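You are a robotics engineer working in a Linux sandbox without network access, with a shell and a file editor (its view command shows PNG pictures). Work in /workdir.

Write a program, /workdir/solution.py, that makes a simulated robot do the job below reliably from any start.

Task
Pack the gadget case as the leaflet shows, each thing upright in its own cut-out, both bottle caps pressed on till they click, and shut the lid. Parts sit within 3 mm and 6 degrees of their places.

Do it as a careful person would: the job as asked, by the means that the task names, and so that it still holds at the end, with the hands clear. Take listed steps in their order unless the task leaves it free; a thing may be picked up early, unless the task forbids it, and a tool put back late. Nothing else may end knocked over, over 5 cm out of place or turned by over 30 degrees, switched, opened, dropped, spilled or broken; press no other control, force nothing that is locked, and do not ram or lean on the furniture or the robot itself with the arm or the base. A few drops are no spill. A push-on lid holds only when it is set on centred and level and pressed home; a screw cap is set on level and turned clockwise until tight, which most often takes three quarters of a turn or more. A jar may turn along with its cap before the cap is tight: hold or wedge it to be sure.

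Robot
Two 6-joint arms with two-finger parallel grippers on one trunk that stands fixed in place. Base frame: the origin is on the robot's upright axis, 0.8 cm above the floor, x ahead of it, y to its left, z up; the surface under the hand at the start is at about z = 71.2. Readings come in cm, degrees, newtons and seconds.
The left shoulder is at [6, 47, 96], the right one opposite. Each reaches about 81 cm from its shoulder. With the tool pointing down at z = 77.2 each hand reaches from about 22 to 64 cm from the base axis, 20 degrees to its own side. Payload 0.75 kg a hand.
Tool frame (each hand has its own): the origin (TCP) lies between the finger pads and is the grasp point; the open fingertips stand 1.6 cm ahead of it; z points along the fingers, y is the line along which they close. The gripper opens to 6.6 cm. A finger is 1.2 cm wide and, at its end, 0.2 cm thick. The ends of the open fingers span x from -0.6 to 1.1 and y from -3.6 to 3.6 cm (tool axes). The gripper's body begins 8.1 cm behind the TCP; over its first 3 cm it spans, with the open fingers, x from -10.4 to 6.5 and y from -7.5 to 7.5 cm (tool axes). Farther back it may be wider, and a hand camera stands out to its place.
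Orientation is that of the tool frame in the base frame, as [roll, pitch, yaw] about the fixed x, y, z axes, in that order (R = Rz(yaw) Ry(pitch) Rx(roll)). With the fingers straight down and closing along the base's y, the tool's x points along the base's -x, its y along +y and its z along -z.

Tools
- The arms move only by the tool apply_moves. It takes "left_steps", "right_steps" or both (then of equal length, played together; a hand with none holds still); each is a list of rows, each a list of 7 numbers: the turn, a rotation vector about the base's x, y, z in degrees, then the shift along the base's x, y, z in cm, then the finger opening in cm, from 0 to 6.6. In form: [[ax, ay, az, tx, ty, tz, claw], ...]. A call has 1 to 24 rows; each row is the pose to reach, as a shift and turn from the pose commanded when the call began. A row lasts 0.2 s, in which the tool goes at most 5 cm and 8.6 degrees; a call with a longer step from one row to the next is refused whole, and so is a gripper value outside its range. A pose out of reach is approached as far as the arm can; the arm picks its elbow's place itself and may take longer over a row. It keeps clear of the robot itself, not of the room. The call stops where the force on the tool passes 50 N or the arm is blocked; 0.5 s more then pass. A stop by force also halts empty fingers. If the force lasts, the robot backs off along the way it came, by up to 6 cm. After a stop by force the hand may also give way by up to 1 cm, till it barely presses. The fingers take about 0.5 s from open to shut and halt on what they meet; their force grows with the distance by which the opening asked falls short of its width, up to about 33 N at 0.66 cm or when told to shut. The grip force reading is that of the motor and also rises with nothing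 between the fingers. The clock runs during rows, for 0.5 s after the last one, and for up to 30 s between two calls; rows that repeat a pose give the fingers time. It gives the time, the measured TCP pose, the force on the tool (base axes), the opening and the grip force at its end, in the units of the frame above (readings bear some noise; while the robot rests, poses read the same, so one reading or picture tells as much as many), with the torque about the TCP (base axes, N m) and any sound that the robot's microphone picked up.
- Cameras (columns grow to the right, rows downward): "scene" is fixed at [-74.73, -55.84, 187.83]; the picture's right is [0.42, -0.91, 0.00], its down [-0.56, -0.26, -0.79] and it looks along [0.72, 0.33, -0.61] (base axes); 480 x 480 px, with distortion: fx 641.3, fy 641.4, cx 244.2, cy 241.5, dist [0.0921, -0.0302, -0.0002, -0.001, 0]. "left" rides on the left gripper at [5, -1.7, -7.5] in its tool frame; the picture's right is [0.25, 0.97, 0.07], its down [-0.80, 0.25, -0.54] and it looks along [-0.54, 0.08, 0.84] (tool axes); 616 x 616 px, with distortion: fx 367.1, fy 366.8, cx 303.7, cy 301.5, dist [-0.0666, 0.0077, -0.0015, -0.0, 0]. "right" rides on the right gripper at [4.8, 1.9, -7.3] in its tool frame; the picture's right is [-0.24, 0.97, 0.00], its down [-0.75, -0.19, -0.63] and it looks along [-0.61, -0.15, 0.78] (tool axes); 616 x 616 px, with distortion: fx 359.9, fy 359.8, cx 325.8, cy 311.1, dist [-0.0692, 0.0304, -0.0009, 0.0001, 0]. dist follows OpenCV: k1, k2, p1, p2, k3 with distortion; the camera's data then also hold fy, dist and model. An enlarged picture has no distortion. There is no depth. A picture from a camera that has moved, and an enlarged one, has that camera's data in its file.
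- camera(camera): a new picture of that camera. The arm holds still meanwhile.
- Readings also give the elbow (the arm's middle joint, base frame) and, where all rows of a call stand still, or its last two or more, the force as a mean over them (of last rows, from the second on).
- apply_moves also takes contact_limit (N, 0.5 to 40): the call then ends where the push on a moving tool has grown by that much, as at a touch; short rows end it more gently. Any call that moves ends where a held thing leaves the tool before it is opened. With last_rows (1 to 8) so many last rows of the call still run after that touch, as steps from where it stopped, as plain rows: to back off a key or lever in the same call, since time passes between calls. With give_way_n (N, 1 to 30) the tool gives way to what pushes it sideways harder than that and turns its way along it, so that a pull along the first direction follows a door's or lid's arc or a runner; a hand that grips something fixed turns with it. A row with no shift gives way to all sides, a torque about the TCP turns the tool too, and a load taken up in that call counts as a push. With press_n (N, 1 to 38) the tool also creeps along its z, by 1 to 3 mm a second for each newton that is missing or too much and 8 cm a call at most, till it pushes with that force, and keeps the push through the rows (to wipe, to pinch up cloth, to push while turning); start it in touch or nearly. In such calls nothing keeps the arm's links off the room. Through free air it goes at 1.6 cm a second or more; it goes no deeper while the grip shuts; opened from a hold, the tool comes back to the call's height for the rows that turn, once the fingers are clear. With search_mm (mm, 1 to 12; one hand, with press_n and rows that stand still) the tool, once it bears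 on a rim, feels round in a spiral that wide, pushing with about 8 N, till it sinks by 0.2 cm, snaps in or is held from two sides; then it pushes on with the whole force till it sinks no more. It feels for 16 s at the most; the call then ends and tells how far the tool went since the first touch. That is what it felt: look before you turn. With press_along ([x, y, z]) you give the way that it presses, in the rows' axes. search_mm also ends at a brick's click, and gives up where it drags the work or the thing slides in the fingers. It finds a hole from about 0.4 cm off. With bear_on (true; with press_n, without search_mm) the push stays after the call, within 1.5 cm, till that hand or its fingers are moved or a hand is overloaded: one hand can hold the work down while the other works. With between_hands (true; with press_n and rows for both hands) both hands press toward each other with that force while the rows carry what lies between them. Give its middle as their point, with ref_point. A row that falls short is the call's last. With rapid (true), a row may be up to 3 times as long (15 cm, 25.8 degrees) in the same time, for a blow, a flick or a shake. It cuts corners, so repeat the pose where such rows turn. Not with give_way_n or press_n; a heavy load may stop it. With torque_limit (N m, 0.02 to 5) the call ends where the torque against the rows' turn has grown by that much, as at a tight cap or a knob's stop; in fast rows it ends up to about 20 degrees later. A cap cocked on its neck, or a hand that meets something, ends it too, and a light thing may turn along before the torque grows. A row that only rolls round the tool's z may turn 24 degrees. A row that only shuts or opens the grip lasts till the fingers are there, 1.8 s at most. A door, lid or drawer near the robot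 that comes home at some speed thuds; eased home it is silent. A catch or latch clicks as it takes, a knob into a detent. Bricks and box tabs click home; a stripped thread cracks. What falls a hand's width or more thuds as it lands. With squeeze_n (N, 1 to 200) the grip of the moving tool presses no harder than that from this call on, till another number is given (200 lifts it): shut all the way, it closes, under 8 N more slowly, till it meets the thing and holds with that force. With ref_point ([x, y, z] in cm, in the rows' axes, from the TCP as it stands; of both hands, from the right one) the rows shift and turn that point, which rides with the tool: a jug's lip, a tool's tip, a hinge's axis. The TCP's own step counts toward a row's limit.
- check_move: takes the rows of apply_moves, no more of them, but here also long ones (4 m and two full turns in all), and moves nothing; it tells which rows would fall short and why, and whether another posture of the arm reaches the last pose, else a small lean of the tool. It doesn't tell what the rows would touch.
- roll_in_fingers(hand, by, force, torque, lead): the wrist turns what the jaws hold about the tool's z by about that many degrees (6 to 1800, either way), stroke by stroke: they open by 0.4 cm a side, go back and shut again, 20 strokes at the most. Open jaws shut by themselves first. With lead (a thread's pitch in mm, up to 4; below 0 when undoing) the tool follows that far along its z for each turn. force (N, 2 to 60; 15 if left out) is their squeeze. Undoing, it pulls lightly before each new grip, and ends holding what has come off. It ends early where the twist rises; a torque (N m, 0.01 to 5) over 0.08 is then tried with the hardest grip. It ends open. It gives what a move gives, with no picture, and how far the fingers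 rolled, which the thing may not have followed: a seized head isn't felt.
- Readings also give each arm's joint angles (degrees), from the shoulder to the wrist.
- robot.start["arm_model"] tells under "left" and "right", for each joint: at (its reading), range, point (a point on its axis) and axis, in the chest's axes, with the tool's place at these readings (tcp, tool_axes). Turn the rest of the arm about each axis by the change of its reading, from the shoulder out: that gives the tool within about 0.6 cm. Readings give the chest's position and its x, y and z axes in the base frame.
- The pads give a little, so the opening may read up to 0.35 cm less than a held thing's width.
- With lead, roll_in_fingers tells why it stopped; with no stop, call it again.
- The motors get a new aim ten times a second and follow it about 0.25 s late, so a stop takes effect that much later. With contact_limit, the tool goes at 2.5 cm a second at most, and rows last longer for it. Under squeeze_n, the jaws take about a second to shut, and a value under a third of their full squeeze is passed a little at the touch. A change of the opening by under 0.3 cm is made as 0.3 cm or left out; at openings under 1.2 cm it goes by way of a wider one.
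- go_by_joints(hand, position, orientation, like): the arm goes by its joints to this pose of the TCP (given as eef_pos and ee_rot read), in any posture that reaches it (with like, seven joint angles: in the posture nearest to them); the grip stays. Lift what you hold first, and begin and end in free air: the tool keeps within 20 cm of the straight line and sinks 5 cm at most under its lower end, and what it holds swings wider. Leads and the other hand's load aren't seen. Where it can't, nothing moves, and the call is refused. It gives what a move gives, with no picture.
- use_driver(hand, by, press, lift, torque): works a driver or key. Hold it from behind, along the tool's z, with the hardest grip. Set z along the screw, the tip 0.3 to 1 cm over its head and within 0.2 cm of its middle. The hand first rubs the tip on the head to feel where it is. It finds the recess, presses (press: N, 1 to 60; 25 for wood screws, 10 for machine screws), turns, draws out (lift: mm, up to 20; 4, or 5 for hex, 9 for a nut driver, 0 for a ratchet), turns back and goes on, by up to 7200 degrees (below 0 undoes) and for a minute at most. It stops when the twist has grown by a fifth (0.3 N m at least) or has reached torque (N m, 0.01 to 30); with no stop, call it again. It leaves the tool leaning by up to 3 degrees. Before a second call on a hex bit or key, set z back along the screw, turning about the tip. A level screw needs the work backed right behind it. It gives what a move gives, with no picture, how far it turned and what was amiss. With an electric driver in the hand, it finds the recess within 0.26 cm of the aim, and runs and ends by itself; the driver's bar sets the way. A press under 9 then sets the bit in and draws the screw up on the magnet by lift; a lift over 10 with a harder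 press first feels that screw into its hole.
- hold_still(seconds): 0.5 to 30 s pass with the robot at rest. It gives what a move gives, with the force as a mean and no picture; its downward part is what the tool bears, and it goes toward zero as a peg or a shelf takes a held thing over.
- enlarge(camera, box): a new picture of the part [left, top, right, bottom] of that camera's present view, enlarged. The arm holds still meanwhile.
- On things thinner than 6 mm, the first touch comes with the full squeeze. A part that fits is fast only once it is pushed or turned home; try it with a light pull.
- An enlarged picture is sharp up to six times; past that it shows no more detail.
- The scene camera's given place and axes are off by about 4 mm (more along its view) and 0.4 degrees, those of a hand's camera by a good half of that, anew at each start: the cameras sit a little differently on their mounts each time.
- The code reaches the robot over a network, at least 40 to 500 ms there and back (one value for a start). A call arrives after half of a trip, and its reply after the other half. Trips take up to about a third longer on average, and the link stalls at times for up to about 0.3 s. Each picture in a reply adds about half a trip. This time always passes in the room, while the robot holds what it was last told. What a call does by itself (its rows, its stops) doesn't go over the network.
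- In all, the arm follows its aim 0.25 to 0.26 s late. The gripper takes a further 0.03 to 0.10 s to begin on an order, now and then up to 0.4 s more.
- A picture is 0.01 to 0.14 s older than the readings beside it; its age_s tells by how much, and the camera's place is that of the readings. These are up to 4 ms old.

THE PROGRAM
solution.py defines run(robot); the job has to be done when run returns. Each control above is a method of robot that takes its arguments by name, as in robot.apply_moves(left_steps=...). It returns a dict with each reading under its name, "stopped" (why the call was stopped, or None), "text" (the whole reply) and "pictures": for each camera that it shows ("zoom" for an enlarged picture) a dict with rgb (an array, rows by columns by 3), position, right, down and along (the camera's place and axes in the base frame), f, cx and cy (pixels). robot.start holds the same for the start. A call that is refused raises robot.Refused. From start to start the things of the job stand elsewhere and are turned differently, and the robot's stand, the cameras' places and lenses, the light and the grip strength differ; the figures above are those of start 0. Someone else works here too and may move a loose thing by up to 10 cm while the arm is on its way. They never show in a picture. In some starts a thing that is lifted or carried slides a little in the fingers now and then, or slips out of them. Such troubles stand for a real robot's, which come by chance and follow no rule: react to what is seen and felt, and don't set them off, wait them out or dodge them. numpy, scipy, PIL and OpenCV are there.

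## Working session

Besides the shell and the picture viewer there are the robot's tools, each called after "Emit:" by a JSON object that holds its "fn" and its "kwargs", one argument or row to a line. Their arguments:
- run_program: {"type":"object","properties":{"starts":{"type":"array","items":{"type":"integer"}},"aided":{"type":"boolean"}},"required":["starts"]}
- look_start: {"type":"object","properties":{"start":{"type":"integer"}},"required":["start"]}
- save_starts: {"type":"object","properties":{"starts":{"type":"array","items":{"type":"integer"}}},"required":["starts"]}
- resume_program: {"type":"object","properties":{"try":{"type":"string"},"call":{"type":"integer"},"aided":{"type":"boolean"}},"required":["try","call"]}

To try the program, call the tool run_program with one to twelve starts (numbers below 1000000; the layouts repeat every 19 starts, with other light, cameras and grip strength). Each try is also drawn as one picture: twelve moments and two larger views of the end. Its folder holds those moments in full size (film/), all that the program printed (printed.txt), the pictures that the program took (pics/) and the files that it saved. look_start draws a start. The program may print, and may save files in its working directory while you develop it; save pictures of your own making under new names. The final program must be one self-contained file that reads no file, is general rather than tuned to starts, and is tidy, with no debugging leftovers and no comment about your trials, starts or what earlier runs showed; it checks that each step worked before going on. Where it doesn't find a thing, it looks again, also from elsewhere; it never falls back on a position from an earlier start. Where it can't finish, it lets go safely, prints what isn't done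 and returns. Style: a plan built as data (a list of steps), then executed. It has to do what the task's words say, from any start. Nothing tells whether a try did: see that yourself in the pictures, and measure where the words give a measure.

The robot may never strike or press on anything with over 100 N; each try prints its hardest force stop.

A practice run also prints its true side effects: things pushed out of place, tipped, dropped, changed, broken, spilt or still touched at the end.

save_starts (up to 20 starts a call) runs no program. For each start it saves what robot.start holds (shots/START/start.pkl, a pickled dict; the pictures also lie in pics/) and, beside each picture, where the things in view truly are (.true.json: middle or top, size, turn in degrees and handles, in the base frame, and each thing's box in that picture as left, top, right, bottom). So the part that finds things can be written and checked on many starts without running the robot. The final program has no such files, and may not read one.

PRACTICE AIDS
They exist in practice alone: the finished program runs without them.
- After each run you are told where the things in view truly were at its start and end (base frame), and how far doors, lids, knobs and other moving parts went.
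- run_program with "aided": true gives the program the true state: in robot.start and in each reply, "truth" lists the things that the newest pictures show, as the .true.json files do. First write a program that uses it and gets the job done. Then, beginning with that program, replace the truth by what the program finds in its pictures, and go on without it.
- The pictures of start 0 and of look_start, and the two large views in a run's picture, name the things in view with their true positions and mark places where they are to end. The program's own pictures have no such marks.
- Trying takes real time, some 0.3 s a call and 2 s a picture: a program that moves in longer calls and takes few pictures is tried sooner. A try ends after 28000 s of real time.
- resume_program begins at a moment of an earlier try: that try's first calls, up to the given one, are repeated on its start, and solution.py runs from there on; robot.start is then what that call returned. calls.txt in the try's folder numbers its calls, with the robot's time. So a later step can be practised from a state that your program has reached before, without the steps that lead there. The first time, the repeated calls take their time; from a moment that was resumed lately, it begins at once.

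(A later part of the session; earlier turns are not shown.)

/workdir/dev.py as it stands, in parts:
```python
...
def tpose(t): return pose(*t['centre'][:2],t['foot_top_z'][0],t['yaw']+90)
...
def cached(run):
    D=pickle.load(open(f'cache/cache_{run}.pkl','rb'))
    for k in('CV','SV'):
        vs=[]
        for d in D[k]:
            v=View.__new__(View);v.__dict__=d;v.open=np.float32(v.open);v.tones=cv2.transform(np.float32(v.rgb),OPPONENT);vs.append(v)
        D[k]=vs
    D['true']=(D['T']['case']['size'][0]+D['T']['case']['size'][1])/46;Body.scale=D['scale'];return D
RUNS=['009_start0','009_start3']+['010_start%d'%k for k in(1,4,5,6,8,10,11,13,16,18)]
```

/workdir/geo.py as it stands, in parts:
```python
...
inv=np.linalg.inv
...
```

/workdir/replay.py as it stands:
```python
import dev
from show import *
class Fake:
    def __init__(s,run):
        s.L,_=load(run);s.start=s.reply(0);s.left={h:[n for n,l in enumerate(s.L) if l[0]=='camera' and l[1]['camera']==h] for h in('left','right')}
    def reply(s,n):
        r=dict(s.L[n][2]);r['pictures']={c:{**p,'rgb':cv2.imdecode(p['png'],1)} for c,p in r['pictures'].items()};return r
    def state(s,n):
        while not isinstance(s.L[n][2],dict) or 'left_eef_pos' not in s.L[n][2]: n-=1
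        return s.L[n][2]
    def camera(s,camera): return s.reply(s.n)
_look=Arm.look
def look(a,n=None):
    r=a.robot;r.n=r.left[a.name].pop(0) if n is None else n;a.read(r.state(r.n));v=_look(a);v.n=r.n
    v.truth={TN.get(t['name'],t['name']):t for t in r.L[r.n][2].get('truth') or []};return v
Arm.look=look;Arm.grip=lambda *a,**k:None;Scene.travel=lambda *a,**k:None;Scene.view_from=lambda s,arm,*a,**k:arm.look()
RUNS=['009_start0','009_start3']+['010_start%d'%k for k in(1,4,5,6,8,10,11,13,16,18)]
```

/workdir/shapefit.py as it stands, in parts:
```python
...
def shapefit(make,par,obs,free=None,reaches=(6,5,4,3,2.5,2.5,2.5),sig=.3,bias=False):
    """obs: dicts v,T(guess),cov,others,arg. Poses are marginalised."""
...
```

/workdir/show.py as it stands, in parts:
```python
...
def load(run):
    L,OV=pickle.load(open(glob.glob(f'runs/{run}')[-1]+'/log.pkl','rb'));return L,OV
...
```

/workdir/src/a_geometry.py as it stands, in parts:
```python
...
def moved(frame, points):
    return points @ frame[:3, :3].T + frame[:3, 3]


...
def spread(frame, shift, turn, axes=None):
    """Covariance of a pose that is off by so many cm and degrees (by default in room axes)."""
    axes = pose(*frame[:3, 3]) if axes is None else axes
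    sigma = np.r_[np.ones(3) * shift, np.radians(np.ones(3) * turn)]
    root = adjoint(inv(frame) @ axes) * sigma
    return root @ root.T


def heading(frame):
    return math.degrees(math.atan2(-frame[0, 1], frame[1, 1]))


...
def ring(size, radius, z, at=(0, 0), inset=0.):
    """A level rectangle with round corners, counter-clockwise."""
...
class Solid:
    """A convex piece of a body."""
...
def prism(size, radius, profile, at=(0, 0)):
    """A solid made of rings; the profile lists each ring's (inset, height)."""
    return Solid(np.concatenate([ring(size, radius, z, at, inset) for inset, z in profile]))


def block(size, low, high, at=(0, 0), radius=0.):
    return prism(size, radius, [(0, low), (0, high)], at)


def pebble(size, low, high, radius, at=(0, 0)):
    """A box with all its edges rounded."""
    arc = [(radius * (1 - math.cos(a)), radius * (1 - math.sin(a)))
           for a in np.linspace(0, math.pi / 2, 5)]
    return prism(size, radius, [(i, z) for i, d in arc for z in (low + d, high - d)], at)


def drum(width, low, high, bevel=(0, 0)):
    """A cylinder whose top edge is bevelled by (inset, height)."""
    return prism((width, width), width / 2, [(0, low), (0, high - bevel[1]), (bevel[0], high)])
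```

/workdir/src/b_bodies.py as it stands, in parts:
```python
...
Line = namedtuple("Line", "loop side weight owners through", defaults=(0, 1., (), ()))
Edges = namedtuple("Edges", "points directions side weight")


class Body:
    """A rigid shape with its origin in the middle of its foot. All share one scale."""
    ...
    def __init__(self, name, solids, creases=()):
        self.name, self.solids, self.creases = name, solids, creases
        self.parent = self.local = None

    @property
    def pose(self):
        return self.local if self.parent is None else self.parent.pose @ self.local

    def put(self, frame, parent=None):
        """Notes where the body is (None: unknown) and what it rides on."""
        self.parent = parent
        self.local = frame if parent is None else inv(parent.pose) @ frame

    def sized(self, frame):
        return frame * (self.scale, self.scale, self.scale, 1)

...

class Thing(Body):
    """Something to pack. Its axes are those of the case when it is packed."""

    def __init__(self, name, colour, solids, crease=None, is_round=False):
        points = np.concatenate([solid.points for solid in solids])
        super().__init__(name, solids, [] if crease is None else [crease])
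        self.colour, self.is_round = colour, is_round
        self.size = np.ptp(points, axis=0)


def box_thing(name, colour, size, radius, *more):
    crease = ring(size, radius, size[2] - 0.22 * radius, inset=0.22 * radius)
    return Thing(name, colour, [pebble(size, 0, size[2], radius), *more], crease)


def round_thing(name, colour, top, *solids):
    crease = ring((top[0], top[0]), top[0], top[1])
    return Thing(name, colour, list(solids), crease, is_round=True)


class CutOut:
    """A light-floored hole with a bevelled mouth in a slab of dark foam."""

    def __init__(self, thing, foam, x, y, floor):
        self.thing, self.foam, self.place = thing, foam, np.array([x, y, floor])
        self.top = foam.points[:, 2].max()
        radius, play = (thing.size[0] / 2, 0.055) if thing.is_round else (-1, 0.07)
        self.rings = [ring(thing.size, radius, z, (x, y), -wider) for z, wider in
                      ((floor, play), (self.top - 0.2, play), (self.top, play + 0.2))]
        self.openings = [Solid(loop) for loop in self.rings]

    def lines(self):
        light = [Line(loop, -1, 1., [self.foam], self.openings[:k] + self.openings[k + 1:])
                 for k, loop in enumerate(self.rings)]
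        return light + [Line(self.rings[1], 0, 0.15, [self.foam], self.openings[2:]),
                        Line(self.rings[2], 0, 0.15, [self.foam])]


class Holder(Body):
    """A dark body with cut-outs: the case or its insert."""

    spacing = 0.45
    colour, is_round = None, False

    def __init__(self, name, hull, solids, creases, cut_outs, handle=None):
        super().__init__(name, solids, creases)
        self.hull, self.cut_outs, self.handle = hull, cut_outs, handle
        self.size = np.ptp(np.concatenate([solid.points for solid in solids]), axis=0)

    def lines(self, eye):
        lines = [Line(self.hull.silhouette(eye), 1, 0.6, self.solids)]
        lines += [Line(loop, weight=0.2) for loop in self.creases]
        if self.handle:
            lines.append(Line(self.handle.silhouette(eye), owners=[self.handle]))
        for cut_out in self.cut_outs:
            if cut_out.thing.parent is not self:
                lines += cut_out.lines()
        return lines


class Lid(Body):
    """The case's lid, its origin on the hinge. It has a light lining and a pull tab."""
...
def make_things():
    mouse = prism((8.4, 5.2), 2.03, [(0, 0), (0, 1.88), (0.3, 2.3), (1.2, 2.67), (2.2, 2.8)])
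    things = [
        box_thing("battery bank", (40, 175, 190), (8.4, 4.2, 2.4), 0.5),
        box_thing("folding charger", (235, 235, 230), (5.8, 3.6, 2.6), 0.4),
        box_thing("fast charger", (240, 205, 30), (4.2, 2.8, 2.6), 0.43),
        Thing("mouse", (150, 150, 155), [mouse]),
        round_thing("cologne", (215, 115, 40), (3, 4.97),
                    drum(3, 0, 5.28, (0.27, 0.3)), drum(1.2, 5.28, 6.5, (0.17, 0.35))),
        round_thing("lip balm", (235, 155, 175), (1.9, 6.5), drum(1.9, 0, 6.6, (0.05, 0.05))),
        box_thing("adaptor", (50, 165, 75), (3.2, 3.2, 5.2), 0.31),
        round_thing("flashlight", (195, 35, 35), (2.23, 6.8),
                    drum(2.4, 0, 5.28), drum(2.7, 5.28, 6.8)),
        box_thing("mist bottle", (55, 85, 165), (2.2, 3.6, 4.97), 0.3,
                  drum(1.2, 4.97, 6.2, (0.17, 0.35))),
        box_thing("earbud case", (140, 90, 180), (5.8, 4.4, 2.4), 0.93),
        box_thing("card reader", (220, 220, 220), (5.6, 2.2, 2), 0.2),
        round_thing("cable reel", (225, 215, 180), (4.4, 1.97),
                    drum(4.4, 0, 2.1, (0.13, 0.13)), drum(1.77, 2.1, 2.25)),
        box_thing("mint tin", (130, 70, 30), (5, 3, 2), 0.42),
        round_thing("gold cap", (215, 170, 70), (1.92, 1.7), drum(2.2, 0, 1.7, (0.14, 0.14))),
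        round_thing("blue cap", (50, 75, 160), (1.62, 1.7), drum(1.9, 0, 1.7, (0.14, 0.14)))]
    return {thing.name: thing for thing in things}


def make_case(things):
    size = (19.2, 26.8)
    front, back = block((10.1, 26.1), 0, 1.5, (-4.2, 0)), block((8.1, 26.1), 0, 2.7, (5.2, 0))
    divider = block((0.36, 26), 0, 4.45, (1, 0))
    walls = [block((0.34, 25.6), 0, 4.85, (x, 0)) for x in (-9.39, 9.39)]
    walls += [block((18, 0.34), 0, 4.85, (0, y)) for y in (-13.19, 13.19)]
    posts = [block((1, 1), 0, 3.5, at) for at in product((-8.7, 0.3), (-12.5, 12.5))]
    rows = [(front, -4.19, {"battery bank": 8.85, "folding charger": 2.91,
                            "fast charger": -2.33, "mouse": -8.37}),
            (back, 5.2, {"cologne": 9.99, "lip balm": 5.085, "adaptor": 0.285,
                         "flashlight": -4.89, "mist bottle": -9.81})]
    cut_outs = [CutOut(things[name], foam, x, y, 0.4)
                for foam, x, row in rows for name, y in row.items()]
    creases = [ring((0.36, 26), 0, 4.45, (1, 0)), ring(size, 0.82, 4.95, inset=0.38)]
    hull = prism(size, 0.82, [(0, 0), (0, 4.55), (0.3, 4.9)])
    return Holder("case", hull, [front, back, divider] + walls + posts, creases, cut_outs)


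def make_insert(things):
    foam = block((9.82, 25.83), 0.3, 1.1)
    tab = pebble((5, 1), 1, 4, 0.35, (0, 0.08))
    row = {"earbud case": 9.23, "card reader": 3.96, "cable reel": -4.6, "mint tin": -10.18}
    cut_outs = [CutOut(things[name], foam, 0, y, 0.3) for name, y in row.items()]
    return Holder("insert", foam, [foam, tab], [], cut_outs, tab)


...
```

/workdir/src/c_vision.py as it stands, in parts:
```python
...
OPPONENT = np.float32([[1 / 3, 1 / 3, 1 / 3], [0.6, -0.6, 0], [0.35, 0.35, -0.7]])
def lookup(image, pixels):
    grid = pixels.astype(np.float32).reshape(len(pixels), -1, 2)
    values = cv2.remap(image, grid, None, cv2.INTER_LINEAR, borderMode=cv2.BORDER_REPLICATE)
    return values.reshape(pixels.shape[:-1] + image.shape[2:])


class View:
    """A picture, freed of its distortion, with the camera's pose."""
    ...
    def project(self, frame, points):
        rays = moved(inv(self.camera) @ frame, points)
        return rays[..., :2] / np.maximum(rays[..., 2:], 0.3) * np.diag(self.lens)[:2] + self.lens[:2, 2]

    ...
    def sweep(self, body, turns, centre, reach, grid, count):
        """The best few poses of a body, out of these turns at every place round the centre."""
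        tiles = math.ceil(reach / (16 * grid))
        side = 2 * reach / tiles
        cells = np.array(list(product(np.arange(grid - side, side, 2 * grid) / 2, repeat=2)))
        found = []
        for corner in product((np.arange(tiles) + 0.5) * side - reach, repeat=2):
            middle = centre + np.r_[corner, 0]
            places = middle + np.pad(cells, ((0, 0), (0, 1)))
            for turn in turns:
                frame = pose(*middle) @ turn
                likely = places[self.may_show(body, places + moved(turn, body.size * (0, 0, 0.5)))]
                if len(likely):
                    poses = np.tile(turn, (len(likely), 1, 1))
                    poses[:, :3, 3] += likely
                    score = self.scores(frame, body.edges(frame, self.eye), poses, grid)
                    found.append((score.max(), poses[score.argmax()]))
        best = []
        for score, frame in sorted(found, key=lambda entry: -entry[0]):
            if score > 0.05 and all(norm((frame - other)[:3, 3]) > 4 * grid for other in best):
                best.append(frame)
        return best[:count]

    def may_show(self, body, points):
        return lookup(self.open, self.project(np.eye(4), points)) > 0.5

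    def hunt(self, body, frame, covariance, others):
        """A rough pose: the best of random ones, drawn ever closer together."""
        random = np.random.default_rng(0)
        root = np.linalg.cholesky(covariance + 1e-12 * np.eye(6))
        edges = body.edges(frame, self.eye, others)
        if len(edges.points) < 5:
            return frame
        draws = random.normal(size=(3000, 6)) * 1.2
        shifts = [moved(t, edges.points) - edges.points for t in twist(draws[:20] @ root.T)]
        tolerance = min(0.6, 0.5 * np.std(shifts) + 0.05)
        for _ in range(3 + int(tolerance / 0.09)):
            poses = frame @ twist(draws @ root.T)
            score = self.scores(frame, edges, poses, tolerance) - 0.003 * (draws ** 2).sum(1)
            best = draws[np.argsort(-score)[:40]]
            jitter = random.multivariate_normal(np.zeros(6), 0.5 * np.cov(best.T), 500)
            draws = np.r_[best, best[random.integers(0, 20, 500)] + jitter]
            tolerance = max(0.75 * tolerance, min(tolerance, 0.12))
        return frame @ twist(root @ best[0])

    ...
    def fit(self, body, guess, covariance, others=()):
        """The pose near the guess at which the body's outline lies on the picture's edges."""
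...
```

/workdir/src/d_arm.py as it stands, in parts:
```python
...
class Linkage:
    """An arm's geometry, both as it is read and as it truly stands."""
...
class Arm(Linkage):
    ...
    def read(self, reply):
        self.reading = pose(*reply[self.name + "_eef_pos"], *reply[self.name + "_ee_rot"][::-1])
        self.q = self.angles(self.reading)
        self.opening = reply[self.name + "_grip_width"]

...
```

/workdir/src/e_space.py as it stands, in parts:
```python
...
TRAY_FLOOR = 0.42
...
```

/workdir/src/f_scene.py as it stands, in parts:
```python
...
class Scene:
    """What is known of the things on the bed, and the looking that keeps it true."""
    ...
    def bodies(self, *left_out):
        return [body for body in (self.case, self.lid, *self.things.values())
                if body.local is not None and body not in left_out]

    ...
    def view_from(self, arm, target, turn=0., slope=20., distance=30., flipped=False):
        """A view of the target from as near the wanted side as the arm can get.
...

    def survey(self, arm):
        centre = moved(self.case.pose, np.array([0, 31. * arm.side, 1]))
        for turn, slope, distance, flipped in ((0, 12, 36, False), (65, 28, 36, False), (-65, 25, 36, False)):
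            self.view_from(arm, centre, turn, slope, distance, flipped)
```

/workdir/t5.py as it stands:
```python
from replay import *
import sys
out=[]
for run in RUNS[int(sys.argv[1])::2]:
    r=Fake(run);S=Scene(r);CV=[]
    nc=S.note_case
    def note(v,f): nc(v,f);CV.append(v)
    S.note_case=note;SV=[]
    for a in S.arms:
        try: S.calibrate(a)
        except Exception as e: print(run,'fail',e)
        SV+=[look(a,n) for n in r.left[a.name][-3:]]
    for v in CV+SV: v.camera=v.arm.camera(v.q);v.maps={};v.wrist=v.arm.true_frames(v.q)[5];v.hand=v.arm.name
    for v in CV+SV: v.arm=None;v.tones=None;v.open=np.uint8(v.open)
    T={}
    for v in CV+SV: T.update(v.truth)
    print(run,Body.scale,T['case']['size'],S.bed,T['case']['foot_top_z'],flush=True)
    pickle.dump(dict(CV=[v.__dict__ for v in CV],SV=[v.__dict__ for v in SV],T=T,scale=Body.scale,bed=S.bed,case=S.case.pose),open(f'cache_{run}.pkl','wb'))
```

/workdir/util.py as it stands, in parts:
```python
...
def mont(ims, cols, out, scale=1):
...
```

View /workdir/tmp/a.png

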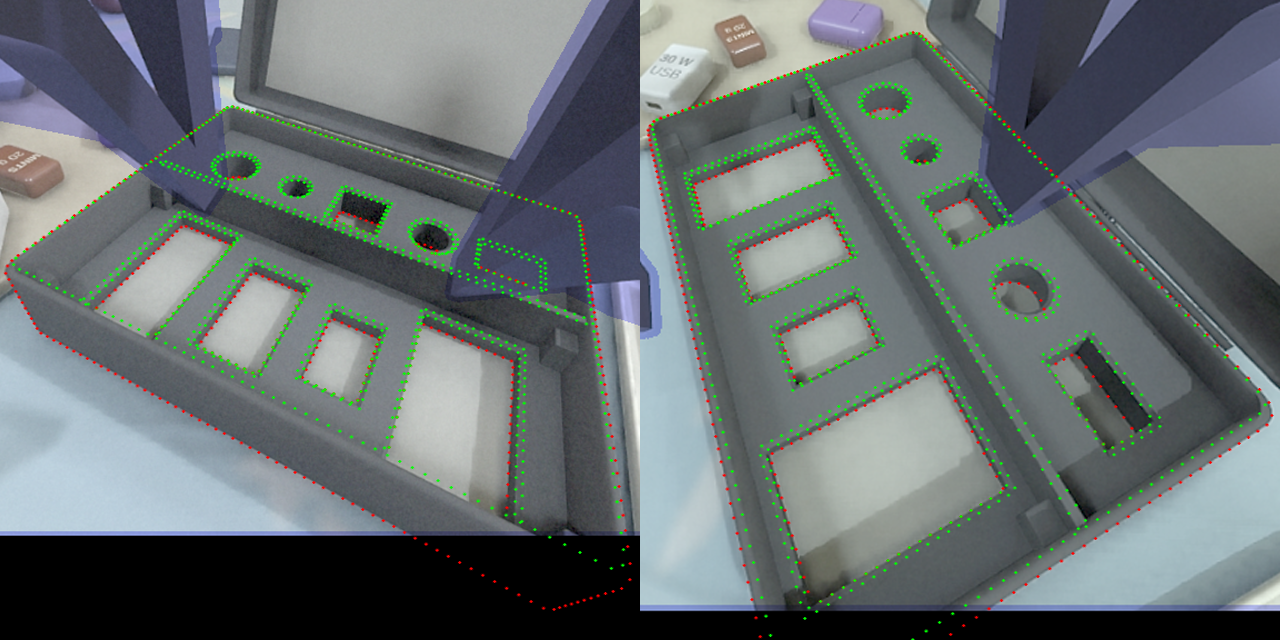

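```bash
cd /workdir && cat > t6.py <<'E'
from shapefit import *
import sys
th=make_things()
def make(p):
    size=(p['D'],p['W'])
    front, back = block((10.1, 26.1), 0, p['ft'], (-4.2, 0)), block((8.1, 26.1), 0, p['bt'], (5.2, 0))
    divider = block((p['dw'], 26), 0, p['dt'], (p['dx'], 0))
    walls = [block((0.34, 25.6), 0, 4.85, (x, 0)) for x in (-9.39, 9.39)]
    walls += [block((18, 0.34), 0, 4.85, (0, y)) for y in (-13.19, 13.19)]
    ats=list(product((p['px0'], p['px1']), (-p['py'], p['py'])))
    posts = [block((p['pw'], 1.4), 0, p['pt'], at) for at in ats]
    rows = [(front, p['fx'], dict(zip(["battery bank","folding charger","fast charger","mouse"],[p['y%d'%k] for k in range(4)]))),
            (back, p['bx'], dict(zip(["cologne","lip balm","adaptor","flashlight","mist bottle"],[p['y%d'%k] for k in range(4,9)])))]
    cut_outs = [CutOut(th[name], foam, x, y, p['fl']) for foam, x, row in rows for name, y in row.items()]
    for c in cut_outs:
        t=c.thing;radius, play = (t.size[0] / 2, p['rp']) if t.is_round else (-1, p['sp'])
        c.rings = [ring(t.size, radius, z, c.place[:2], -wider) for z, wider in ((c.place[2], play), (c.top - p['ch'], play), (c.top, play + p['cw']))]
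        c.openings = [Solid(loop) for loop in c.rings]
    creases = [ring((p['dw'], 26), 0, p['dt'], (p['dx'], 0)), ring(size, 0.82, p['rt'], inset=p['ri'])]+[ring((p['pw'],1.4),0,p['pt'],at) for at in ats]
    hull = prism(size, 0.82, [(p['bi'], p['h0']),(0,p['h0']+.3), (0, p['h1']), (0.3, p['h2'])])
    return Holder("case", hull, [front, back, divider] + walls + posts, creases, cut_outs)
par=dict(D=19.2,W=26.8,ft=1.5,bt=2.7,dw=.36,dt=4.45,dx=1,px0=-8.5,px1=.1,py=12.4,pw=1.3,pt=3.4,fx=-4.19,bx=5.2,fl=.4,rp=.055,sp=.07,ch=.2,cw=.2,rt=4.95,ri=.38,h0=0,h1=4.55,h2=4.9,bi=0.03)
par.update({'y%d'%k:y for k,y in enumerate([8.85,2.91,-2.33,-8.37,9.99,5.085,.285,-4.89,-9.81])})
obs=[]
for run in RUNS[int(sys.argv[1])::2]:
    D=cached(run)
    for v in D['CV']: obs.append(dict(v=v,T=D['case'],cov=spread(D['case'],.3,1),s=D['scale']))
_f=View.fit
def f2(s,*a): r=_f(s,*a);s.maps={};return r
View.fit=f2
shapefit(make,par,obs,[k for k in par if k not in('W','fl')],reaches=(4,3,2.5,2.5,2),bias=True)
print('scale',np.mean([o['s'] for o in obs]))
E
export OMP_NUM_THREADS=1 OPENBLAS_NUM_THREADS=1; time (python t6.py 0 & python t6.py 1; wait)
```

```text
D=19.15(0.01) ft=1.57(0.01) bt=2.76(0.01) dw=0.36(0.01) dt=4.51(0.01) dx=0.99(0.01) px0=-8.63(0.02) px1=0.15(0.02) py=12.49(0.02) pw=1.10(0.02) pt=3.58(0.02) fx=-4.18(0.00) bx=5.22(0.00) rp=0.06(0.00) sp=0.07(0.00) ch=0.26(0.00) cw=0.18(0.00) rt=4.92(0.01) ri=0.32(0.00) h0=0.13(0.01) h1=4.56(0.01) h2=4.87(0.01) bi=0.01(0.01) y0=8.85(0.00) y1=2.91(0.00) y2=-2.33(0.00) y3=-8.37(0.00) y4=9.99(0.01) y5=5.08(0.01) y6=0.29(0.00) y7=-4.89(0.01) y8=-9.81(0.01) bias -0.02 rms 0.28 71
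scale 0.9583028413579566
D=19.20(0.01) ft=1.58(0.01) bt=2.76(0.01) dw=0.36(0.01) dt=4.51(0.01) dx=0.97(0.01) px0=-8.67(0.02) px1=0.15(0.01) py=12.51(0.02) pw=1.08(0.02) pt=3.58(0.02) fx=-4.20(0.00) bx=5.20(0.00) rp=0.05(0.00) sp=0.07(0.00) ch=0.27(0.01) cw=0.18(0.00) rt=4.92(0.01) ri=0.32(0.00) h0=0.13(0.02) h1=4.57(0.01) h2=4.91(0.01) bi=0.01(0.01) y0=8.85(0.00) y1=2.91(0.00) y2=-2.34(0.00) y3=-8.37(0.00) y4=9.99(0.01) y5=5.07(0.01) y6=0.29(0.00) y7=-4.89(0.01) y8=-9.82(0.01) bias -0.05 rms 0.31 72
scale 0.9570847233117507
real	2m54.903s
user	5m36.389s
sys	0m3.538s
```

```bash
cd /workdir && python - <<'E'
p='src/b_bodies.py';s=open(p).read()
s=s.replace("((floor, play), (self.top - 0.2, play), (self.top, play + 0.2))","((floor, play), (self.top - 0.27, play), (self.top, play + 0.18))")
s=s.replace("0, 1.5, (-4.2, 0)), block((8.1, 26.1), 0, 2.7, (5.2, 0))","0, 1.58, (-4.2, 0)), block((8.1, 26.1), 0, 2.77, (5.2, 0))")
s=s.replace("block((0.36, 26), 0, 4.45, (1, 0))","block((0.36, 26), 0, 4.51, (0.98, 0))")
s=s.replace("block((1, 1), 0, 3.5, at) for at in product((-8.7, 0.3), (-12.5, 12.5))","block((1.1, 1.1), 0, 3.58, at) for at in product((-8.65, 0.15), (-12.5, 12.5))")
s=s.replace("[ring((0.36, 26), 0, 4.45, (1, 0)), ring(size, 0.82, 4.95, inset=0.38)]","[ring((0.36, 26), 0, 4.51, (0.98, 0)), ring(size, 0.82, 4.92, inset=0.32)]")
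s=s.replace("[(0, 0), (0, 4.55), (0.3, 4.9)]","[(0, 0.13), (0, 4.56), (0.3, 4.9)]").replace("(back, 5.2, {","(back, 5.21, {")
open(p,'w').write(s)
E
cat > t7.py <<'E'
from dev import *
import sys
th=make_things();th['insert']=make_insert(th);out=[]
for run in RUNS[int(sys.argv[1])::2]:
    D=cached(run);G=D['case']@inv(tpose(D['T']['case']))
    for n,t in D['T'].items():
        if n in th: th[n].put(G@tpose(t))
    for k,v in enumerate(D['SV']):
        for n,t in v.truth.items():
            if n not in th: continue
            b=th[n];T=b.pose
            if np.sign(T[1,3]-D['case'][1,3])!=(1 if v.hand=='left' else -1): continue
            oth=[o for m,o in th.items() if m!=n and m in v.truth]
            f=v.fit(b,T,spread(T,(.4,.4,.1),(.3,.3,2)),oth)
            pts=np.concatenate([s.points for s in b.solids]);h=cv2.convexHull(v.project(b.sized(f.pose),pts).astype(np.int32));m=np.zeros(v.open.shape,np.uint8);cv2.fillConvexPoly(m,h,1)
            inner=(cv2.erode(m,np.ones((5,5)))>0)&(v.open>0);outer=(cv2.dilate(m,np.ones((25,25)))>m)&(v.open>0)
            if inner.sum()<20: continue
            out.append(dict(run=run,k=k,n=n,match=f.match,seen=f.seen,pose=f.pose,T=T,px=v.rgb[inner][::3],bg=np.median(v.rgb[outer],0)))
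        v.maps={}
pickle.dump(out,open(f'cache/col{sys.argv[1]}.pkl','wb'))
E
export OMP_NUM_THREADS=1 OPENBLAS_NUM_THREADS=1; (python t5.py 0 & python t5.py 1; wait) | cut -c1-90; mv cache_*.pkl cache/;(python t7.py 0 & python t7.py 1; wait); python - <<'E'
from dev import *
O=sum([pickle.load(open(f'cache/col{k}.pkl','rb')) for k in(0,1)],[])
def ch(p): t=np.float32(p)@OPPONENT.T;return t[...,1:]/(t[...,:1]+15)
for n in sorted({o['n'] for o in O}):
    A=[o for o in O if o['n']==n];G=[o for o in A if o['match']>.5];M=np.array([np.median(o['px'],0) for o in G]);c=ch(M);rel=M.mean(1)/np.array([o['bg'].mean() for o in G])
    print('%-16s'%n,len(A),np.percentile([o['match'] for o in A],(0,10,50)).round(2),np.median(M,0),'ch',np.median(c,0).round(2),'maxdev %.2f'%norm(c-np.median(c,0),axis=1).max(),'L',M.mean(1).min().round(),M.mean(1).max().round(),'rel %.2f %.2f'%(rel.min(),rel.max()))
c=ch([o['bg'] for o in O]);print(np.percentile(c,(2,50,98),axis=0))
E
```

```text
009_start0 0.9596300446619832 [25.7, 18.4, 4.8] 71.73918491515553 [71.2, 76.0]
009_start3 0.9427497268531634 [25.2, 18.1, 4.7] 71.95621803730556 [71.5, 76.2]
010_start1 0.9657563341654173 [25.8, 18.5, 4.8] 71.69519354837678 [71.3, 76.2]
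010_start4 0.9963595966485154 [26.7, 19.1, 5.0] 71.80521373324466 [71.2, 76.2]
010_start5 0.9741094900312635 [26.0, 18.6, 4.9] 71.58998639501804 [71.2, 76.1]
010_start6 0.9485040643625847 [25.3, 18.1, 4.7] 73.31985925322746 [72.9, 77.7]
010_start8 0.9410346016055644 [25.1, 18.0, 4.7] 72.93429075179819 [72.7, 77.4]
010_start10 0.935937885068944 [25.0, 17.9, 4.7] 72.55100251104435 [72.4, 77.1]
010_start11 0.9408990037520868 [25.1, 18.0, 4.7] 73.1496569213688 [72.8, 77.5]
010_start13 0.9950308454288125 [26.6, 19.1, 5.0] 71.70756720155211 [71.3, 76.3]
010_start16 0.9884494764868408 [26.5, 19.0, 4.9] 73.19435234280101 [72.6, 77.5]
010_start18 0.9437205509432834 [25.3, 18.1, 4.7] 72.20715336178293 [71.8, 76.5]
adaptor          35 [0.78 0.81 0.88] [ 69. 143.  79.] ch [-0.42  0.13] maxdev 0.27 L 75.0 138.0 rel 0.46 0.98
battery bank     36 [0.6  0.71 0.82] [ 48. 143. 141.] ch [-0.44 -0.26] maxdev 0.18 L 87.0 155.0 rel 0.62 0.84
cable reel       36 [0.75 0.76 0.83] [221.5 212.5 190. ] ch [0.03 0.08] maxdev 0.11 L 162.0 240.0 rel 1.08 1.73
card reader      36 [0.59 0.65 0.81] [206.5 208.5 207.5] ch [0. 0.] maxdev 0.09 L 107.0 254.0 rel 0.73 1.53
cologne          36 [0.6  0.7  0.78] [140.5   90.5   42.75] ch [0.3  0.46] maxdev 0.25 L 60.0 125.0 rel 0.45 0.91
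earbud case      36 [0.72 0.77 0.83] [132.  101.  167.5] ch [ 0.12 -0.23] maxdev 0.12 L 89.0 172.0 rel 0.66 1.56
fast charger     36 [0.75 0.8  0.87] [190.5  155.    51.75] ch [0.15 0.59] maxdev 0.19 L 107.0 171.0 rel 0.72 1.24
flashlight       33 [0.68 0.73 0.81] [141.  65.  56.] ch [0.45 0.31] maxdev 0.61 L 49.0 245.0 rel 0.33 1.59
folding charger  36 [0.66 0.84 0.9 ] [221.5 217.  223.5] ch [ 0.02 -0.01] maxdev 0.25 L 78.0 255.0 rel 0.63 2.38
gold cap         34 [0.62 0.74 0.81] [181.5 153.5  56.5] ch [0.1  0.47] maxdev 0.46 L 71.0 234.0 rel 0.40 1.35
insert           36 [0.79 0.82 0.86] [67. 68. 73.] ch [ 0.01 -0.02] maxdev 0.08 L 55.0 103.0 rel 0.37 0.56
lip balm         36 [0.69 0.78 0.87] [182.25 130.   142.5 ] ch [0.17 0.07] maxdev 0.17 L 86.0 218.0 rel 0.46 1.16
mint tin         36 [0.57 0.61 0.73] [137.   85.5  64.5] ch [0.26 0.29] maxdev 0.33 L 70.0 174.0 rel 0.51 1.23
mist bottle      36 [0.63 0.71 0.81] [ 76.5  80.5 118.5] ch [-0.01 -0.24] maxdev 0.27 L 66.0 122.0 rel 0.41 0.84
mouse            35 [0.69 0.75 0.81] [142.  139.5 145.5] ch [ 0.02 -0.03] maxdev 0.11 L 110.0 184.0 rel 0.94 1.29
[[-0.043  0.007]
 [ 0.037  0.105]
 [ 0.128  0.224]]
```

```bash
cd /workdir && rm -f tmp/*.png; cat > t8.py <<'E'
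from dev import *
O=sum([pickle.load(open(f'cache/col{k}.pkl','rb')) for k in(0,1)],[]);th=make_things();acc={}
g=(np.arange(270)-134.5)/30;X,Y=np.meshgrid(-g,-g[45:-45],indexing='ij')
for run in RUNS:
    D=cached(run)
    for o in O:
        if o['run']==run and o['n'] in th and not th[o['n']].is_round and o['n']!='mist bottle':
            b=th[o['n']];v=D['SV'][o['k']];uv=v.project(b.sized(o['pose']),np.dstack([X,Y,0*X+b.size[2]]));acc.setdefault(o['n'],[]).append(lookup(np.float32(v.rgb),uv))
ims=[]
for n,a in acc.items():
    m=np.median(a,0).astype(np.uint8).copy()
    for k in range(-4,5): cv2.line(m,(0,135+30*k),(6,135+30*k),(255,0,0));cv2.line(m,(90+30*k,0),(90+30*k,6),(255,0,0))
    ims.append(m)
pickle.dump(acc,open('cache/tops.pkl','wb'))
mont(ims,8,'tmp/a.png')
E
python t8.py
```

```text
(no output)
```

View /workdir/tmp/a.png

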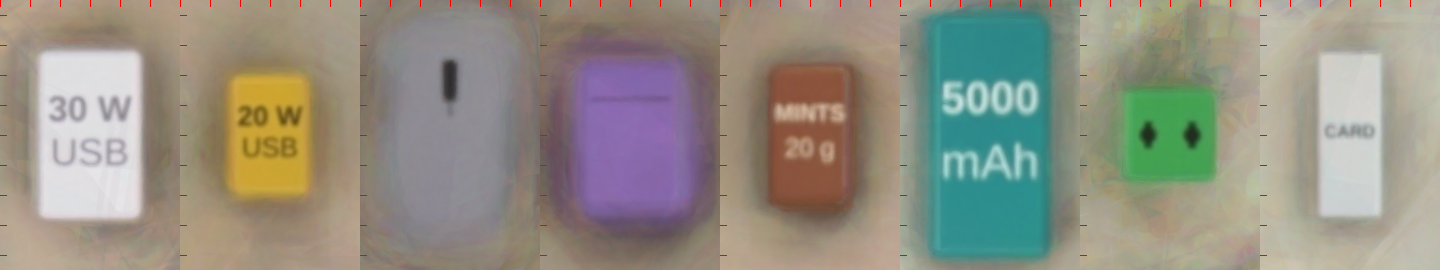

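```bash
cd /workdir && python - <<'E'
from dev import *
acc=pickle.load(open('cache/tops.pkl','rb'))
M={'folding charger':("30 W",.9,.85,2.7),'fast charger':("20 W",.63,.68,2.15),'mouse':("|",1.82,1.4,.45),'earbud case':("_",1.2,.1,2.4),'mint tin':("MINTS",.73,.65,2.35),'battery bank':("5000",1.23,1.13,3.2),'adaptor':("* *",0,.8,2),'card reader':("CARD",.13,.48,1.68)}
def stamp(text,h,w,font,th):
    im=cv2.putText(np.zeros((140,460),np.uint8),text,(20,105),font,4,255,th);x,y,a,b=cv2.boundingRect(im)
    return cv2.GaussianBlur(np.pad(cv2.resize(np.float32(im[y:y+b,x:x+a]),(round(w*30),round(h*30)),interpolation=cv2.INTER_AREA),5),(0,0),1)
def hp(i): return i-cv2.GaussianBlur(i,(0,0),3)
for font,th in((0,13),(0,17),(2,13)):
  print(font,th)
  for n,(t,x,h,w) in M.items():
    T=hp(stamp(t,h,w,font,th));r=[]
    for im in acc[n]:
        g=np.pad(im.mean(2),((0,0),(45,45)));s=[]
        for k in(0,1 if n=='adaptor' else 2):
            p=cv2.getRectSubPix(hp(np.rot90(g,k).copy()),(T.shape[1]+8,T.shape[0]+8),(134.5,134.5-30*x));s.append((cv2.matchTemplate(p,T,cv2.TM_CCOEFF_NORMED)*(1 if n[:2] in'mi ba' else -1)).max())
        r.append(s)
    r=np.array(r);print('%-16s'%n,np.median(r,0),np.sort(r[:,0]-r[:,1])[[0,1,2,3,8,17]].round(2))
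E
```

```text
0 13
folding charger  [0.481 0.081] [0.02 0.02 0.06 0.1  0.3  0.4 ]
fast charger     [0.547 0.157] [0.25 0.26 0.28 0.28 0.35 0.38]
mouse            [0.803 0.134] [0.1  0.3  0.35 0.37 0.45 0.63]
earbud case      [0.682 0.105] [-0.34  0.05  0.25  0.34  0.43  0.57]
mint tin         [0.486 0.091] [-0.06 -0.03  0.    0.16  0.26  0.41]
battery bank     [0.701 0.165] [-0.06  0.21  0.21  0.25  0.44  0.53]
adaptor          [0.474 0.061] [-0.01 -0.01  0.13  0.24  0.36  0.41]
card reader      [0.634 0.109] [-0.23 -0.04  0.02  0.23  0.37  0.54]
0 17
folding charger  [0.534 0.098] [0.   0.03 0.07 0.1  0.34 0.43]
fast charger     [0.593 0.176] [0.27 0.31 0.31 0.32 0.37 0.41]
mouse            [0.795 0.134] [0.1  0.31 0.35 0.37 0.45 0.62]
earbud case      [0.681 0.104] [-0.34  0.05  0.25  0.34  0.43  0.57]
mint tin         [0.555 0.104] [-0.06 -0.03  0.05  0.19  0.28  0.45]
battery bank     [0.788 0.204] [-0.05  0.2   0.24  0.3   0.5   0.58]
adaptor          [0.487 0.078] [-0.02  0.01  0.14  0.28  0.34  0.4 ]
card reader      [0.674 0.121] [-0.24 -0.04  0.02  0.23  0.39  0.59]
2 13
folding charger  [0.543 0.093] [-0.03  0.02  0.03  0.09  0.35  0.43]
fast charger     [0.583 0.183] [0.28 0.3  0.3  0.31 0.36 0.4 ]
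mouse            [0.803 0.134] [0.1  0.3  0.35 0.37 0.45 0.63]
earbud case      [0.685 0.107] [-0.34  0.06  0.26  0.33  0.43  0.57]
mint tin         [0.536 0.093] [-0.05 -0.03  0.01  0.17  0.28  0.46]
battery bank     [0.836 0.182] [-0.06  0.25  0.26  0.33  0.52  0.64]
adaptor          [0.58  0.072] [-0.01  0.01  0.21  0.34  0.41  0.51]
card reader      [0.674 0.122] [-0.26  0.01  0.02  0.22  0.43  0.6 ]
```

```bash
cd /workdir && python - <<'E'
p='src/b_bodies.py';s=open(p).read()
a=s.index('class Thing(Body):');b=s.index('class CutOut:')
s=s[:a]+'''class Thing(Body):
    """Something to pack. Its axes are those of the case when it is packed.

    alike: the turns that leave its outline as it is. same: those that leave its mark, too."""

    def __init__(self, name, colour, solids, crease=None, mark=None, alike=(0, 180), same=(0,)):
        super().__init__(name, solids, [] if crease is None else [crease])
        self.colour, self.mark, self.alike, self.same = colour, mark, alike, same
        self.is_round = len(same) > 4
        self.votes = np.zeros(len(alike))


def box_thing(name, colour, size, radius, *more, **details):
    crease = ring(size, radius, size[2] - 0.22 * radius, inset=0.22 * radius)
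    return Thing(name, colour, [pebble(size, 0, size[2], radius), *more], crease, **details)


def round_thing(name, colour, top, *solids):
    crease = ring((top[0], top[0]), top[0], top[1])
    return Thing(name, colour, list(solids), crease, alike=(0,), same=range(0, 360, 15))


'''+s[b:]
s=s.replace('''        self.parent = self.local = None
''','''        self.points = np.concatenate([solid.points for solid in solids])
        self.size = np.ptp(self.points, axis=0)
        self.parent = self.local = None
''',1)
s=s.replace('''        self.size = np.ptp(np.concatenate([solid.points for solid in solids]), axis=0)
''','')
s=s.replace("    colour, is_round = None, False\n","    colour, mark, alike, same, is_round = None, None, (0,), (0,), False\n")
s=s.replace('''Edges = namedtuple("Edges", "points directions side weight")
''','''Edges = namedtuple("Edges", "points directions side weight")
# What tells a thing's back from its front: a line of light (+1) or dark (-1) ink on its top.
Mark = namedtuple("Mark", "text ink x height width")
''')
a=s.index('    things = [');b=s.index('    return {thing.name')
s=s[:a]+'''    things = [
        box_thing("battery bank", (48, 143, 141), (8.4, 4.2, 2.4), 0.5,
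                  mark=Mark("5000", 1, 1.23, 1.13, 3.2)),
        box_thing("folding charger", (220, 217, 220), (5.8, 3.6, 2.6), 0.4,
                  mark=Mark("30 W", -1, 0.9, 0.85, 2.7)),
        box_thing("fast charger", (190, 155, 52), (4.2, 2.8, 2.6), 0.43,
                  mark=Mark("20 W", -1, 0.63, 0.68, 2.15)),
        Thing("mouse", (142, 140, 145), [mouse], mark=Mark("|", -1, 1.82, 1.4, 0.45)),
        round_thing("cologne", (140, 90, 43), (3, 4.97),
                    drum(3, 0, 5.28, (0.27, 0.3)), drum(1.2, 5.28, 6.5, (0.17, 0.35))),
        round_thing("lip balm", (182, 130, 142), (1.9, 6.5), drum(1.9, 0, 6.6, (0.05, 0.05))),
        box_thing("adaptor", (69, 143, 79), (3.2, 3.2, 5.2), 0.31,
                  mark=Mark("* *", -1, 0, 0.8, 2), alike=(0, 90, 180, 270), same=(0, 180)),
        round_thing("flashlight", (141, 50, 45), (2.23, 6.8),
                    drum(2.4, 0, 5.28), drum(2.7, 5.28, 6.8)),
        box_thing("mist bottle", (66, 74, 125), (2.2, 3.6, 4.97), 0.3,
                  drum(1.2, 4.97, 6.2, (0.17, 0.35)), same=(0, 180)),
        box_thing("earbud case", (132, 101, 168), (5.8, 4.4, 2.4), 0.93,
                  mark=Mark("_", -1, 1.2, 0.1, 2.4)),
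        box_thing("card reader", (208, 208, 206), (5.6, 2.2, 2), 0.2,
                  mark=Mark("CARD", -1, 0.13, 0.48, 1.68)),
        round_thing("cable reel", (221, 212, 190), (4.4, 1.97),
                    drum(4.4, 0, 2.1, (0.13, 0.13)), drum(1.77, 2.1, 2.25)),
        box_thing("mint tin", (137, 85, 64), (5, 3, 2), 0.42,
                  mark=Mark("MINTS", 1, 0.73, 0.65, 2.35)),
        round_thing("gold cap", (181, 153, 66), (1.92, 1.7), drum(2.2, 0, 1.7, (0.14, 0.14))),
        round_thing("blue cap", (60, 72, 135), (1.62, 1.7), drum(1.9, 0, 1.7, (0.14, 0.14)))]
'''+s[b:]
open(p,'w').write(s)

p='src/c_vision.py';s=open(p).read()
s=s.replace('''        found = []
        for corner''','''        may_show, found = cv2.dilate(self.coloured(body), np.ones((7, 7))), []
        for corner''')
s=s.replace('''                likely = places[self.may_show(body, places + moved(turn, body.size * (0, 0, 0.5)))]
''','''                middles = self.project(pose(*moved(turn, body.size * (0, 0, 0.5))), places)
                likely = places[lookup(may_show, middles) > 0.5]
''')
a=s.index('    def may_show');b=s.index('    def hunt')
s=s[:a]+'''    def coloured(self, body):
        """A mask of what may be the body by its hue, be it paler or deeper."""
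        if body.colour is None:
            return self.open
        own, hues = (t[..., 1:] / (t[..., :1] + 15) for t in (OPPONENT @ body.colour, self.tones))
        depth = np.clip(hues @ own / (own @ own), 0.35, 1.7)
        return self.open * (norm(hues - depth[..., None] * own, axis=2) < 0.13)

    def hue_share(self, body, frame):
        inside = np.zeros_like(self.open)
        outline = cv2.convexHull(np.int32(self.project(body.sized(frame), body.points)))
        cv2.fillConvexPoly(inside, outline, 1)
        return (inside * self.coloured(body)).sum() / ((inside * self.open).sum() + 1)

    def legible(self, thing, frame):
        """How clearly, from 0 to 1, the thing's mark shows where it would be at this pose."""
        mark, dots = thing.mark, 30
        print_ = cv2.putText(np.zeros((140, 460), np.uint8), mark.text, (20, 105),
                             cv2.FONT_HERSHEY_DUPLEX, 4, 255, 13)
        x, y, width, height = cv2.boundingRect(print_)
        stamp = cv2.resize(np.float32(print_[y:y + height, x:x + width]) * mark.ink,
                           (round(mark.width * dots), round(mark.height * dots)),
                           interpolation=cv2.INTER_AREA)
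        stamp = cv2.GaussianBlur(np.pad(stamp, 5), (0, 0), 1)
        x, y = np.meshgrid(*((n / 2 + 3.5 - np.arange(n + 8)) / dots for n in stamp.shape), indexing="ij")
        pixels = self.project(thing.sized(frame), np.dstack([x + mark.x, y, 0 * x + thing.size[2]]))
        if lookup(self.open, pixels).mean() < 0.7 or moved(inv(frame), self.eye)[2] < thing.size[2]:
            return 0.
        patch, stamp = (image - cv2.GaussianBlur(image, (0, 0), 3)
                        for image in (lookup(self.tones, pixels)[..., 0], stamp))
        return max(0., cv2.matchTemplate(patch, stamp, cv2.TM_CCOEFF_NORMED).max()) ** 2

'''+s[b:]
open(p,'w').write(s)

p='src/f_scene.py';s=open(p).read()
a=s.index('    def survey')
s=s[:a]+'''    def near(self, frame, *left_out):
        """The bodies that may hide something at this place."""
        return [body for body in self.bodies(*left_out)
                if norm((body.pose - frame)[:2, 3]) < 8 + 0.6 * body.size.max()]

    def note_thing(self, thing, view, fit, parent=None):
        """Takes in a sighting of a thing, and turns it the way round that its mark has shown."""
        frame = fit.pose
        if thing.mark:
            thing.votes += [view.legible(thing, frame @ pose(yaw=yaw)) for yaw in thing.alike]
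            best = np.argmax(thing.votes - 0.02 * np.sign(thing.alike))
            thing.votes, frame = np.roll(thing.votes, -best), frame @ pose(yaw=thing.alike[best])
        thing.put(frame, parent)

    def candidates(self, thing, views, centre, reach, turns):
        """Places where the views agree that the thing may stand: (merit, thing, fits)."""
        grid, found = (0.6 if thing is self.insert else 0.35), []
        for view in views:
            for guess in view.sweep(thing, turns, centre, reach, grid, 2):
                first = view.fit(thing, guess, spread(guess, (grid, grid, 0.05), (0.3, 0.3, 5)))
                if first.match < 0.45 or any(merit > 0.65 and norm((fits[0][1].pose - guess)[:3, 3]) < 1
                                             for merit, _, fits in found):
                    continue
                doubt, others = spread(first.pose, (0.3, 0.3, 0.05), (0.3, 0.3, 2)), self.near(guess, thing)
                fits = [(other, other.fit(thing, first.pose, doubt, others)) for other in views]
                fits = sorted((f for f in fits if f[1].seen), key=lambda f: f[1].match * f[1].seen)
                seen = np.array([fit.seen for _, fit in fits])
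                if seen.sum() > 1.2 * thing.size.sum():
                    match = np.average([fit.match for _, fit in fits], weights=seen)
                    hue = np.average([v.hue_share(thing, fit.pose) for v, fit in fits], weights=seen)
                    found.append((match * min(1, 0.6 + hue) - 0.1 * (len(fits) < 2), thing, fits))
        return found

    def identify(self, things, views, centre, reach):
        """Notes those of the things that stand round the centre, the clearest first."""
        found = []
        for thing in things:
            step = 360 if thing.is_round else 90 / math.ceil(1.3 * thing.size[:2].max() ** 0.8 + 3)
            turns = [pose(yaw=yaw) for yaw in np.arange(0, 360 / len(thing.alike), step)]
            found += self.candidates(thing, views, centre, reach, turns)
        for merit, thing, fits in sorted(found, key=lambda entry: -entry[0]):
            frame = fits[-1][1].pose
            is_free = all((abs(moved(inv(other.pose), frame[:3, 3]))[:2] > other.size[:2] / 2).any()
                          for other in self.bodies(self.lid))
            if merit > 0.55 and thing.local is None and is_free:
                for view, fit in fits:
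                    turn = pose() if thing.local is None else inv(frame) @ thing.pose
                    self.note_thing(thing, view, fit._replace(pose=fit.pose @ turn))
                    frame = fit.pose
        return found

    def survey(self, arm):
        centre = moved(self.case.pose, np.array([0, 31. * arm.side, TRAY_FLOOR]))
        views = [self.view_from(arm, centre, turn, slope, 36) for turn, slope in ((65, 28), (0, 12), (-65, 25))]
        found = []
        for group in ([self.insert], self.things.values()):
            found += self.identify([thing for thing in group if thing.local is None], views, centre, 24)
        return found
'''
open(p,'w').write(s)
E
cat > t9.py <<'E'
from dev import *
import sys,time
for run in RUNS[int(sys.argv[1])::2]:
    D=cached(run);S=Scene.__new__(Scene);S.things=make_things();S.case=make_case(S.things);S.lid=Lid();S.insert=S.things['insert']=make_insert(S.things);S.case.put(D['case']);G=D['case']@inv(tpose(D['T']['case']))
    vs=list(D['SV']);S.view_from=lambda *a:vs.pop(0);t=time.time();F=[]
    for sd in(1,-1): F+=S.survey(Linkage(sd,None))
    msg=[];true=[];false=[]
    for n,b in S.things.items():
        if b.local is None: msg.append('MISSING '+n);continue
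        if n in D['T']:
            d=inv(G@tpose(D['T'][n]))@b.pose;dy=min(abs((heading(d)-y+180)%360-180) for y in b.same)
            if norm(d[:2,3])>1.2 or dy>8: msg.append(f'WRONG {n} {d[:2,3]} {dy:.0f}')
    for m,b,f in F: (true if b.local is not None and norm((f[0][1].pose-b.pose)[:2,3])<1 else false).append((round(m,2),b.name))
    print(run,'%.0fs'%(time.time()-t),msg,[(float(a),b) for a,b in sorted(true)[:2]],[(float(a),b) for a,b in sorted(false)[-3:]],flush=True)
E
export OMP_NUM_THREADS=1 OPENBLAS_NUM_THREADS=1; (python t9.py 0 & python t9.py 1; wait)
```

```text
009_start0 53s ['WRONG battery bank [-30.215 -60.68 ] 86', 'WRONG card reader [58.172 56.108] 28', 'WRONG gold cap [-53.688 -47.871] 6'] [(0.55, 'gold cap'), (0.56, 'battery bank')] [(0.69, 'card reader'), (0.72, 'earbud case'), (0.79, 'fast charger')]
009_start3 57s [] [(0.62, 'blue cap'), (0.64, 'battery bank')] [(0.76, 'card reader'), (0.8, 'card reader'), (0.8, 'card reader')]
010_start1 44s ['WRONG blue cap [-28.883 -76.515] 7'] [(0.72, 'mint tin'), (0.77, 'flashlight')] [(0.69, 'gold cap'), (0.78, 'mint tin'), (0.84, 'card reader')]
010_start4 46s ['WRONG battery bank [57.319  1.86 ] 174', 'WRONG card reader [20.18  50.585] 97', 'MISSING mint tin', 'WRONG gold cap [-65.93  -12.497] 7'] [(0.58, 'battery bank'), (0.67, 'gold cap')] [(0.7, 'fast charger'), (0.71, 'mouse'), (0.84, 'card reader')]
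010_start5 42s ['WRONG lip balm [41.931 51.726] 5', 'WRONG card reader [ 47.193 -49.096] 51', 'WRONG gold cap [-43.414 -61.542] 3'] [(0.56, 'lip balm'), (0.6, 'card reader')] [(0.68, 'lip balm'), (0.74, 'folding charger'), (0.81, 'card reader')]
010_start6 42s ['WRONG card reader [ 46.415 -18.608] 110', 'WRONG gold cap [38.517 60.115] 5'] [(0.59, 'card reader'), (0.69, 'mint tin')] [(0.7, 'mouse'), (0.8, 'folding charger'), (0.84, 'card reader')]
010_start8 49s [] [(0.7, 'mint tin'), (0.71, 'cologne')] [(0.76, 'card reader'), (0.81, 'card reader'), (0.83, 'card reader')]
010_start10 49s ['WRONG card reader [36.692 67.516] 96', 'WRONG gold cap [ 38.366 -60.911] 1'] [(0.6, 'card reader'), (0.62, 'gold cap')] [(0.65, 'mint tin'), (0.68, 'card reader'), (0.74, 'card reader')]
010_start11 43s ['WRONG card reader [-54.969  -6.003] 33'] [(0.62, 'card reader'), (0.64, 'mint tin')] [(0.63, 'gold cap'), (0.64, 'gold cap'), (0.72, 'card reader')]
010_start13 40s [] [(0.71, 'mint tin'), (0.74, 'mouse')] [(0.61, 'card reader'), (0.72, 'lip balm'), (0.85, 'card reader')]
010_start16 45s ['WRONG battery bank [-17.746 -32.734] 174', 'WRONG card reader [ 6.64  62.974] 75'] [(0.56, 'adaptor'), (0.64, 'card reader')] [(0.6, 'fast charger'), (0.66, 'gold cap'), (0.75, 'mouse')]
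010_start18 45s ['WRONG card reader [-15.574 -83.921] 123'] [(0.6, 'blue cap'), (0.61, 'blue cap')] [(0.64, 'card reader'), (0.64, 'mist bottle'), (0.72, 'gold cap')]
```

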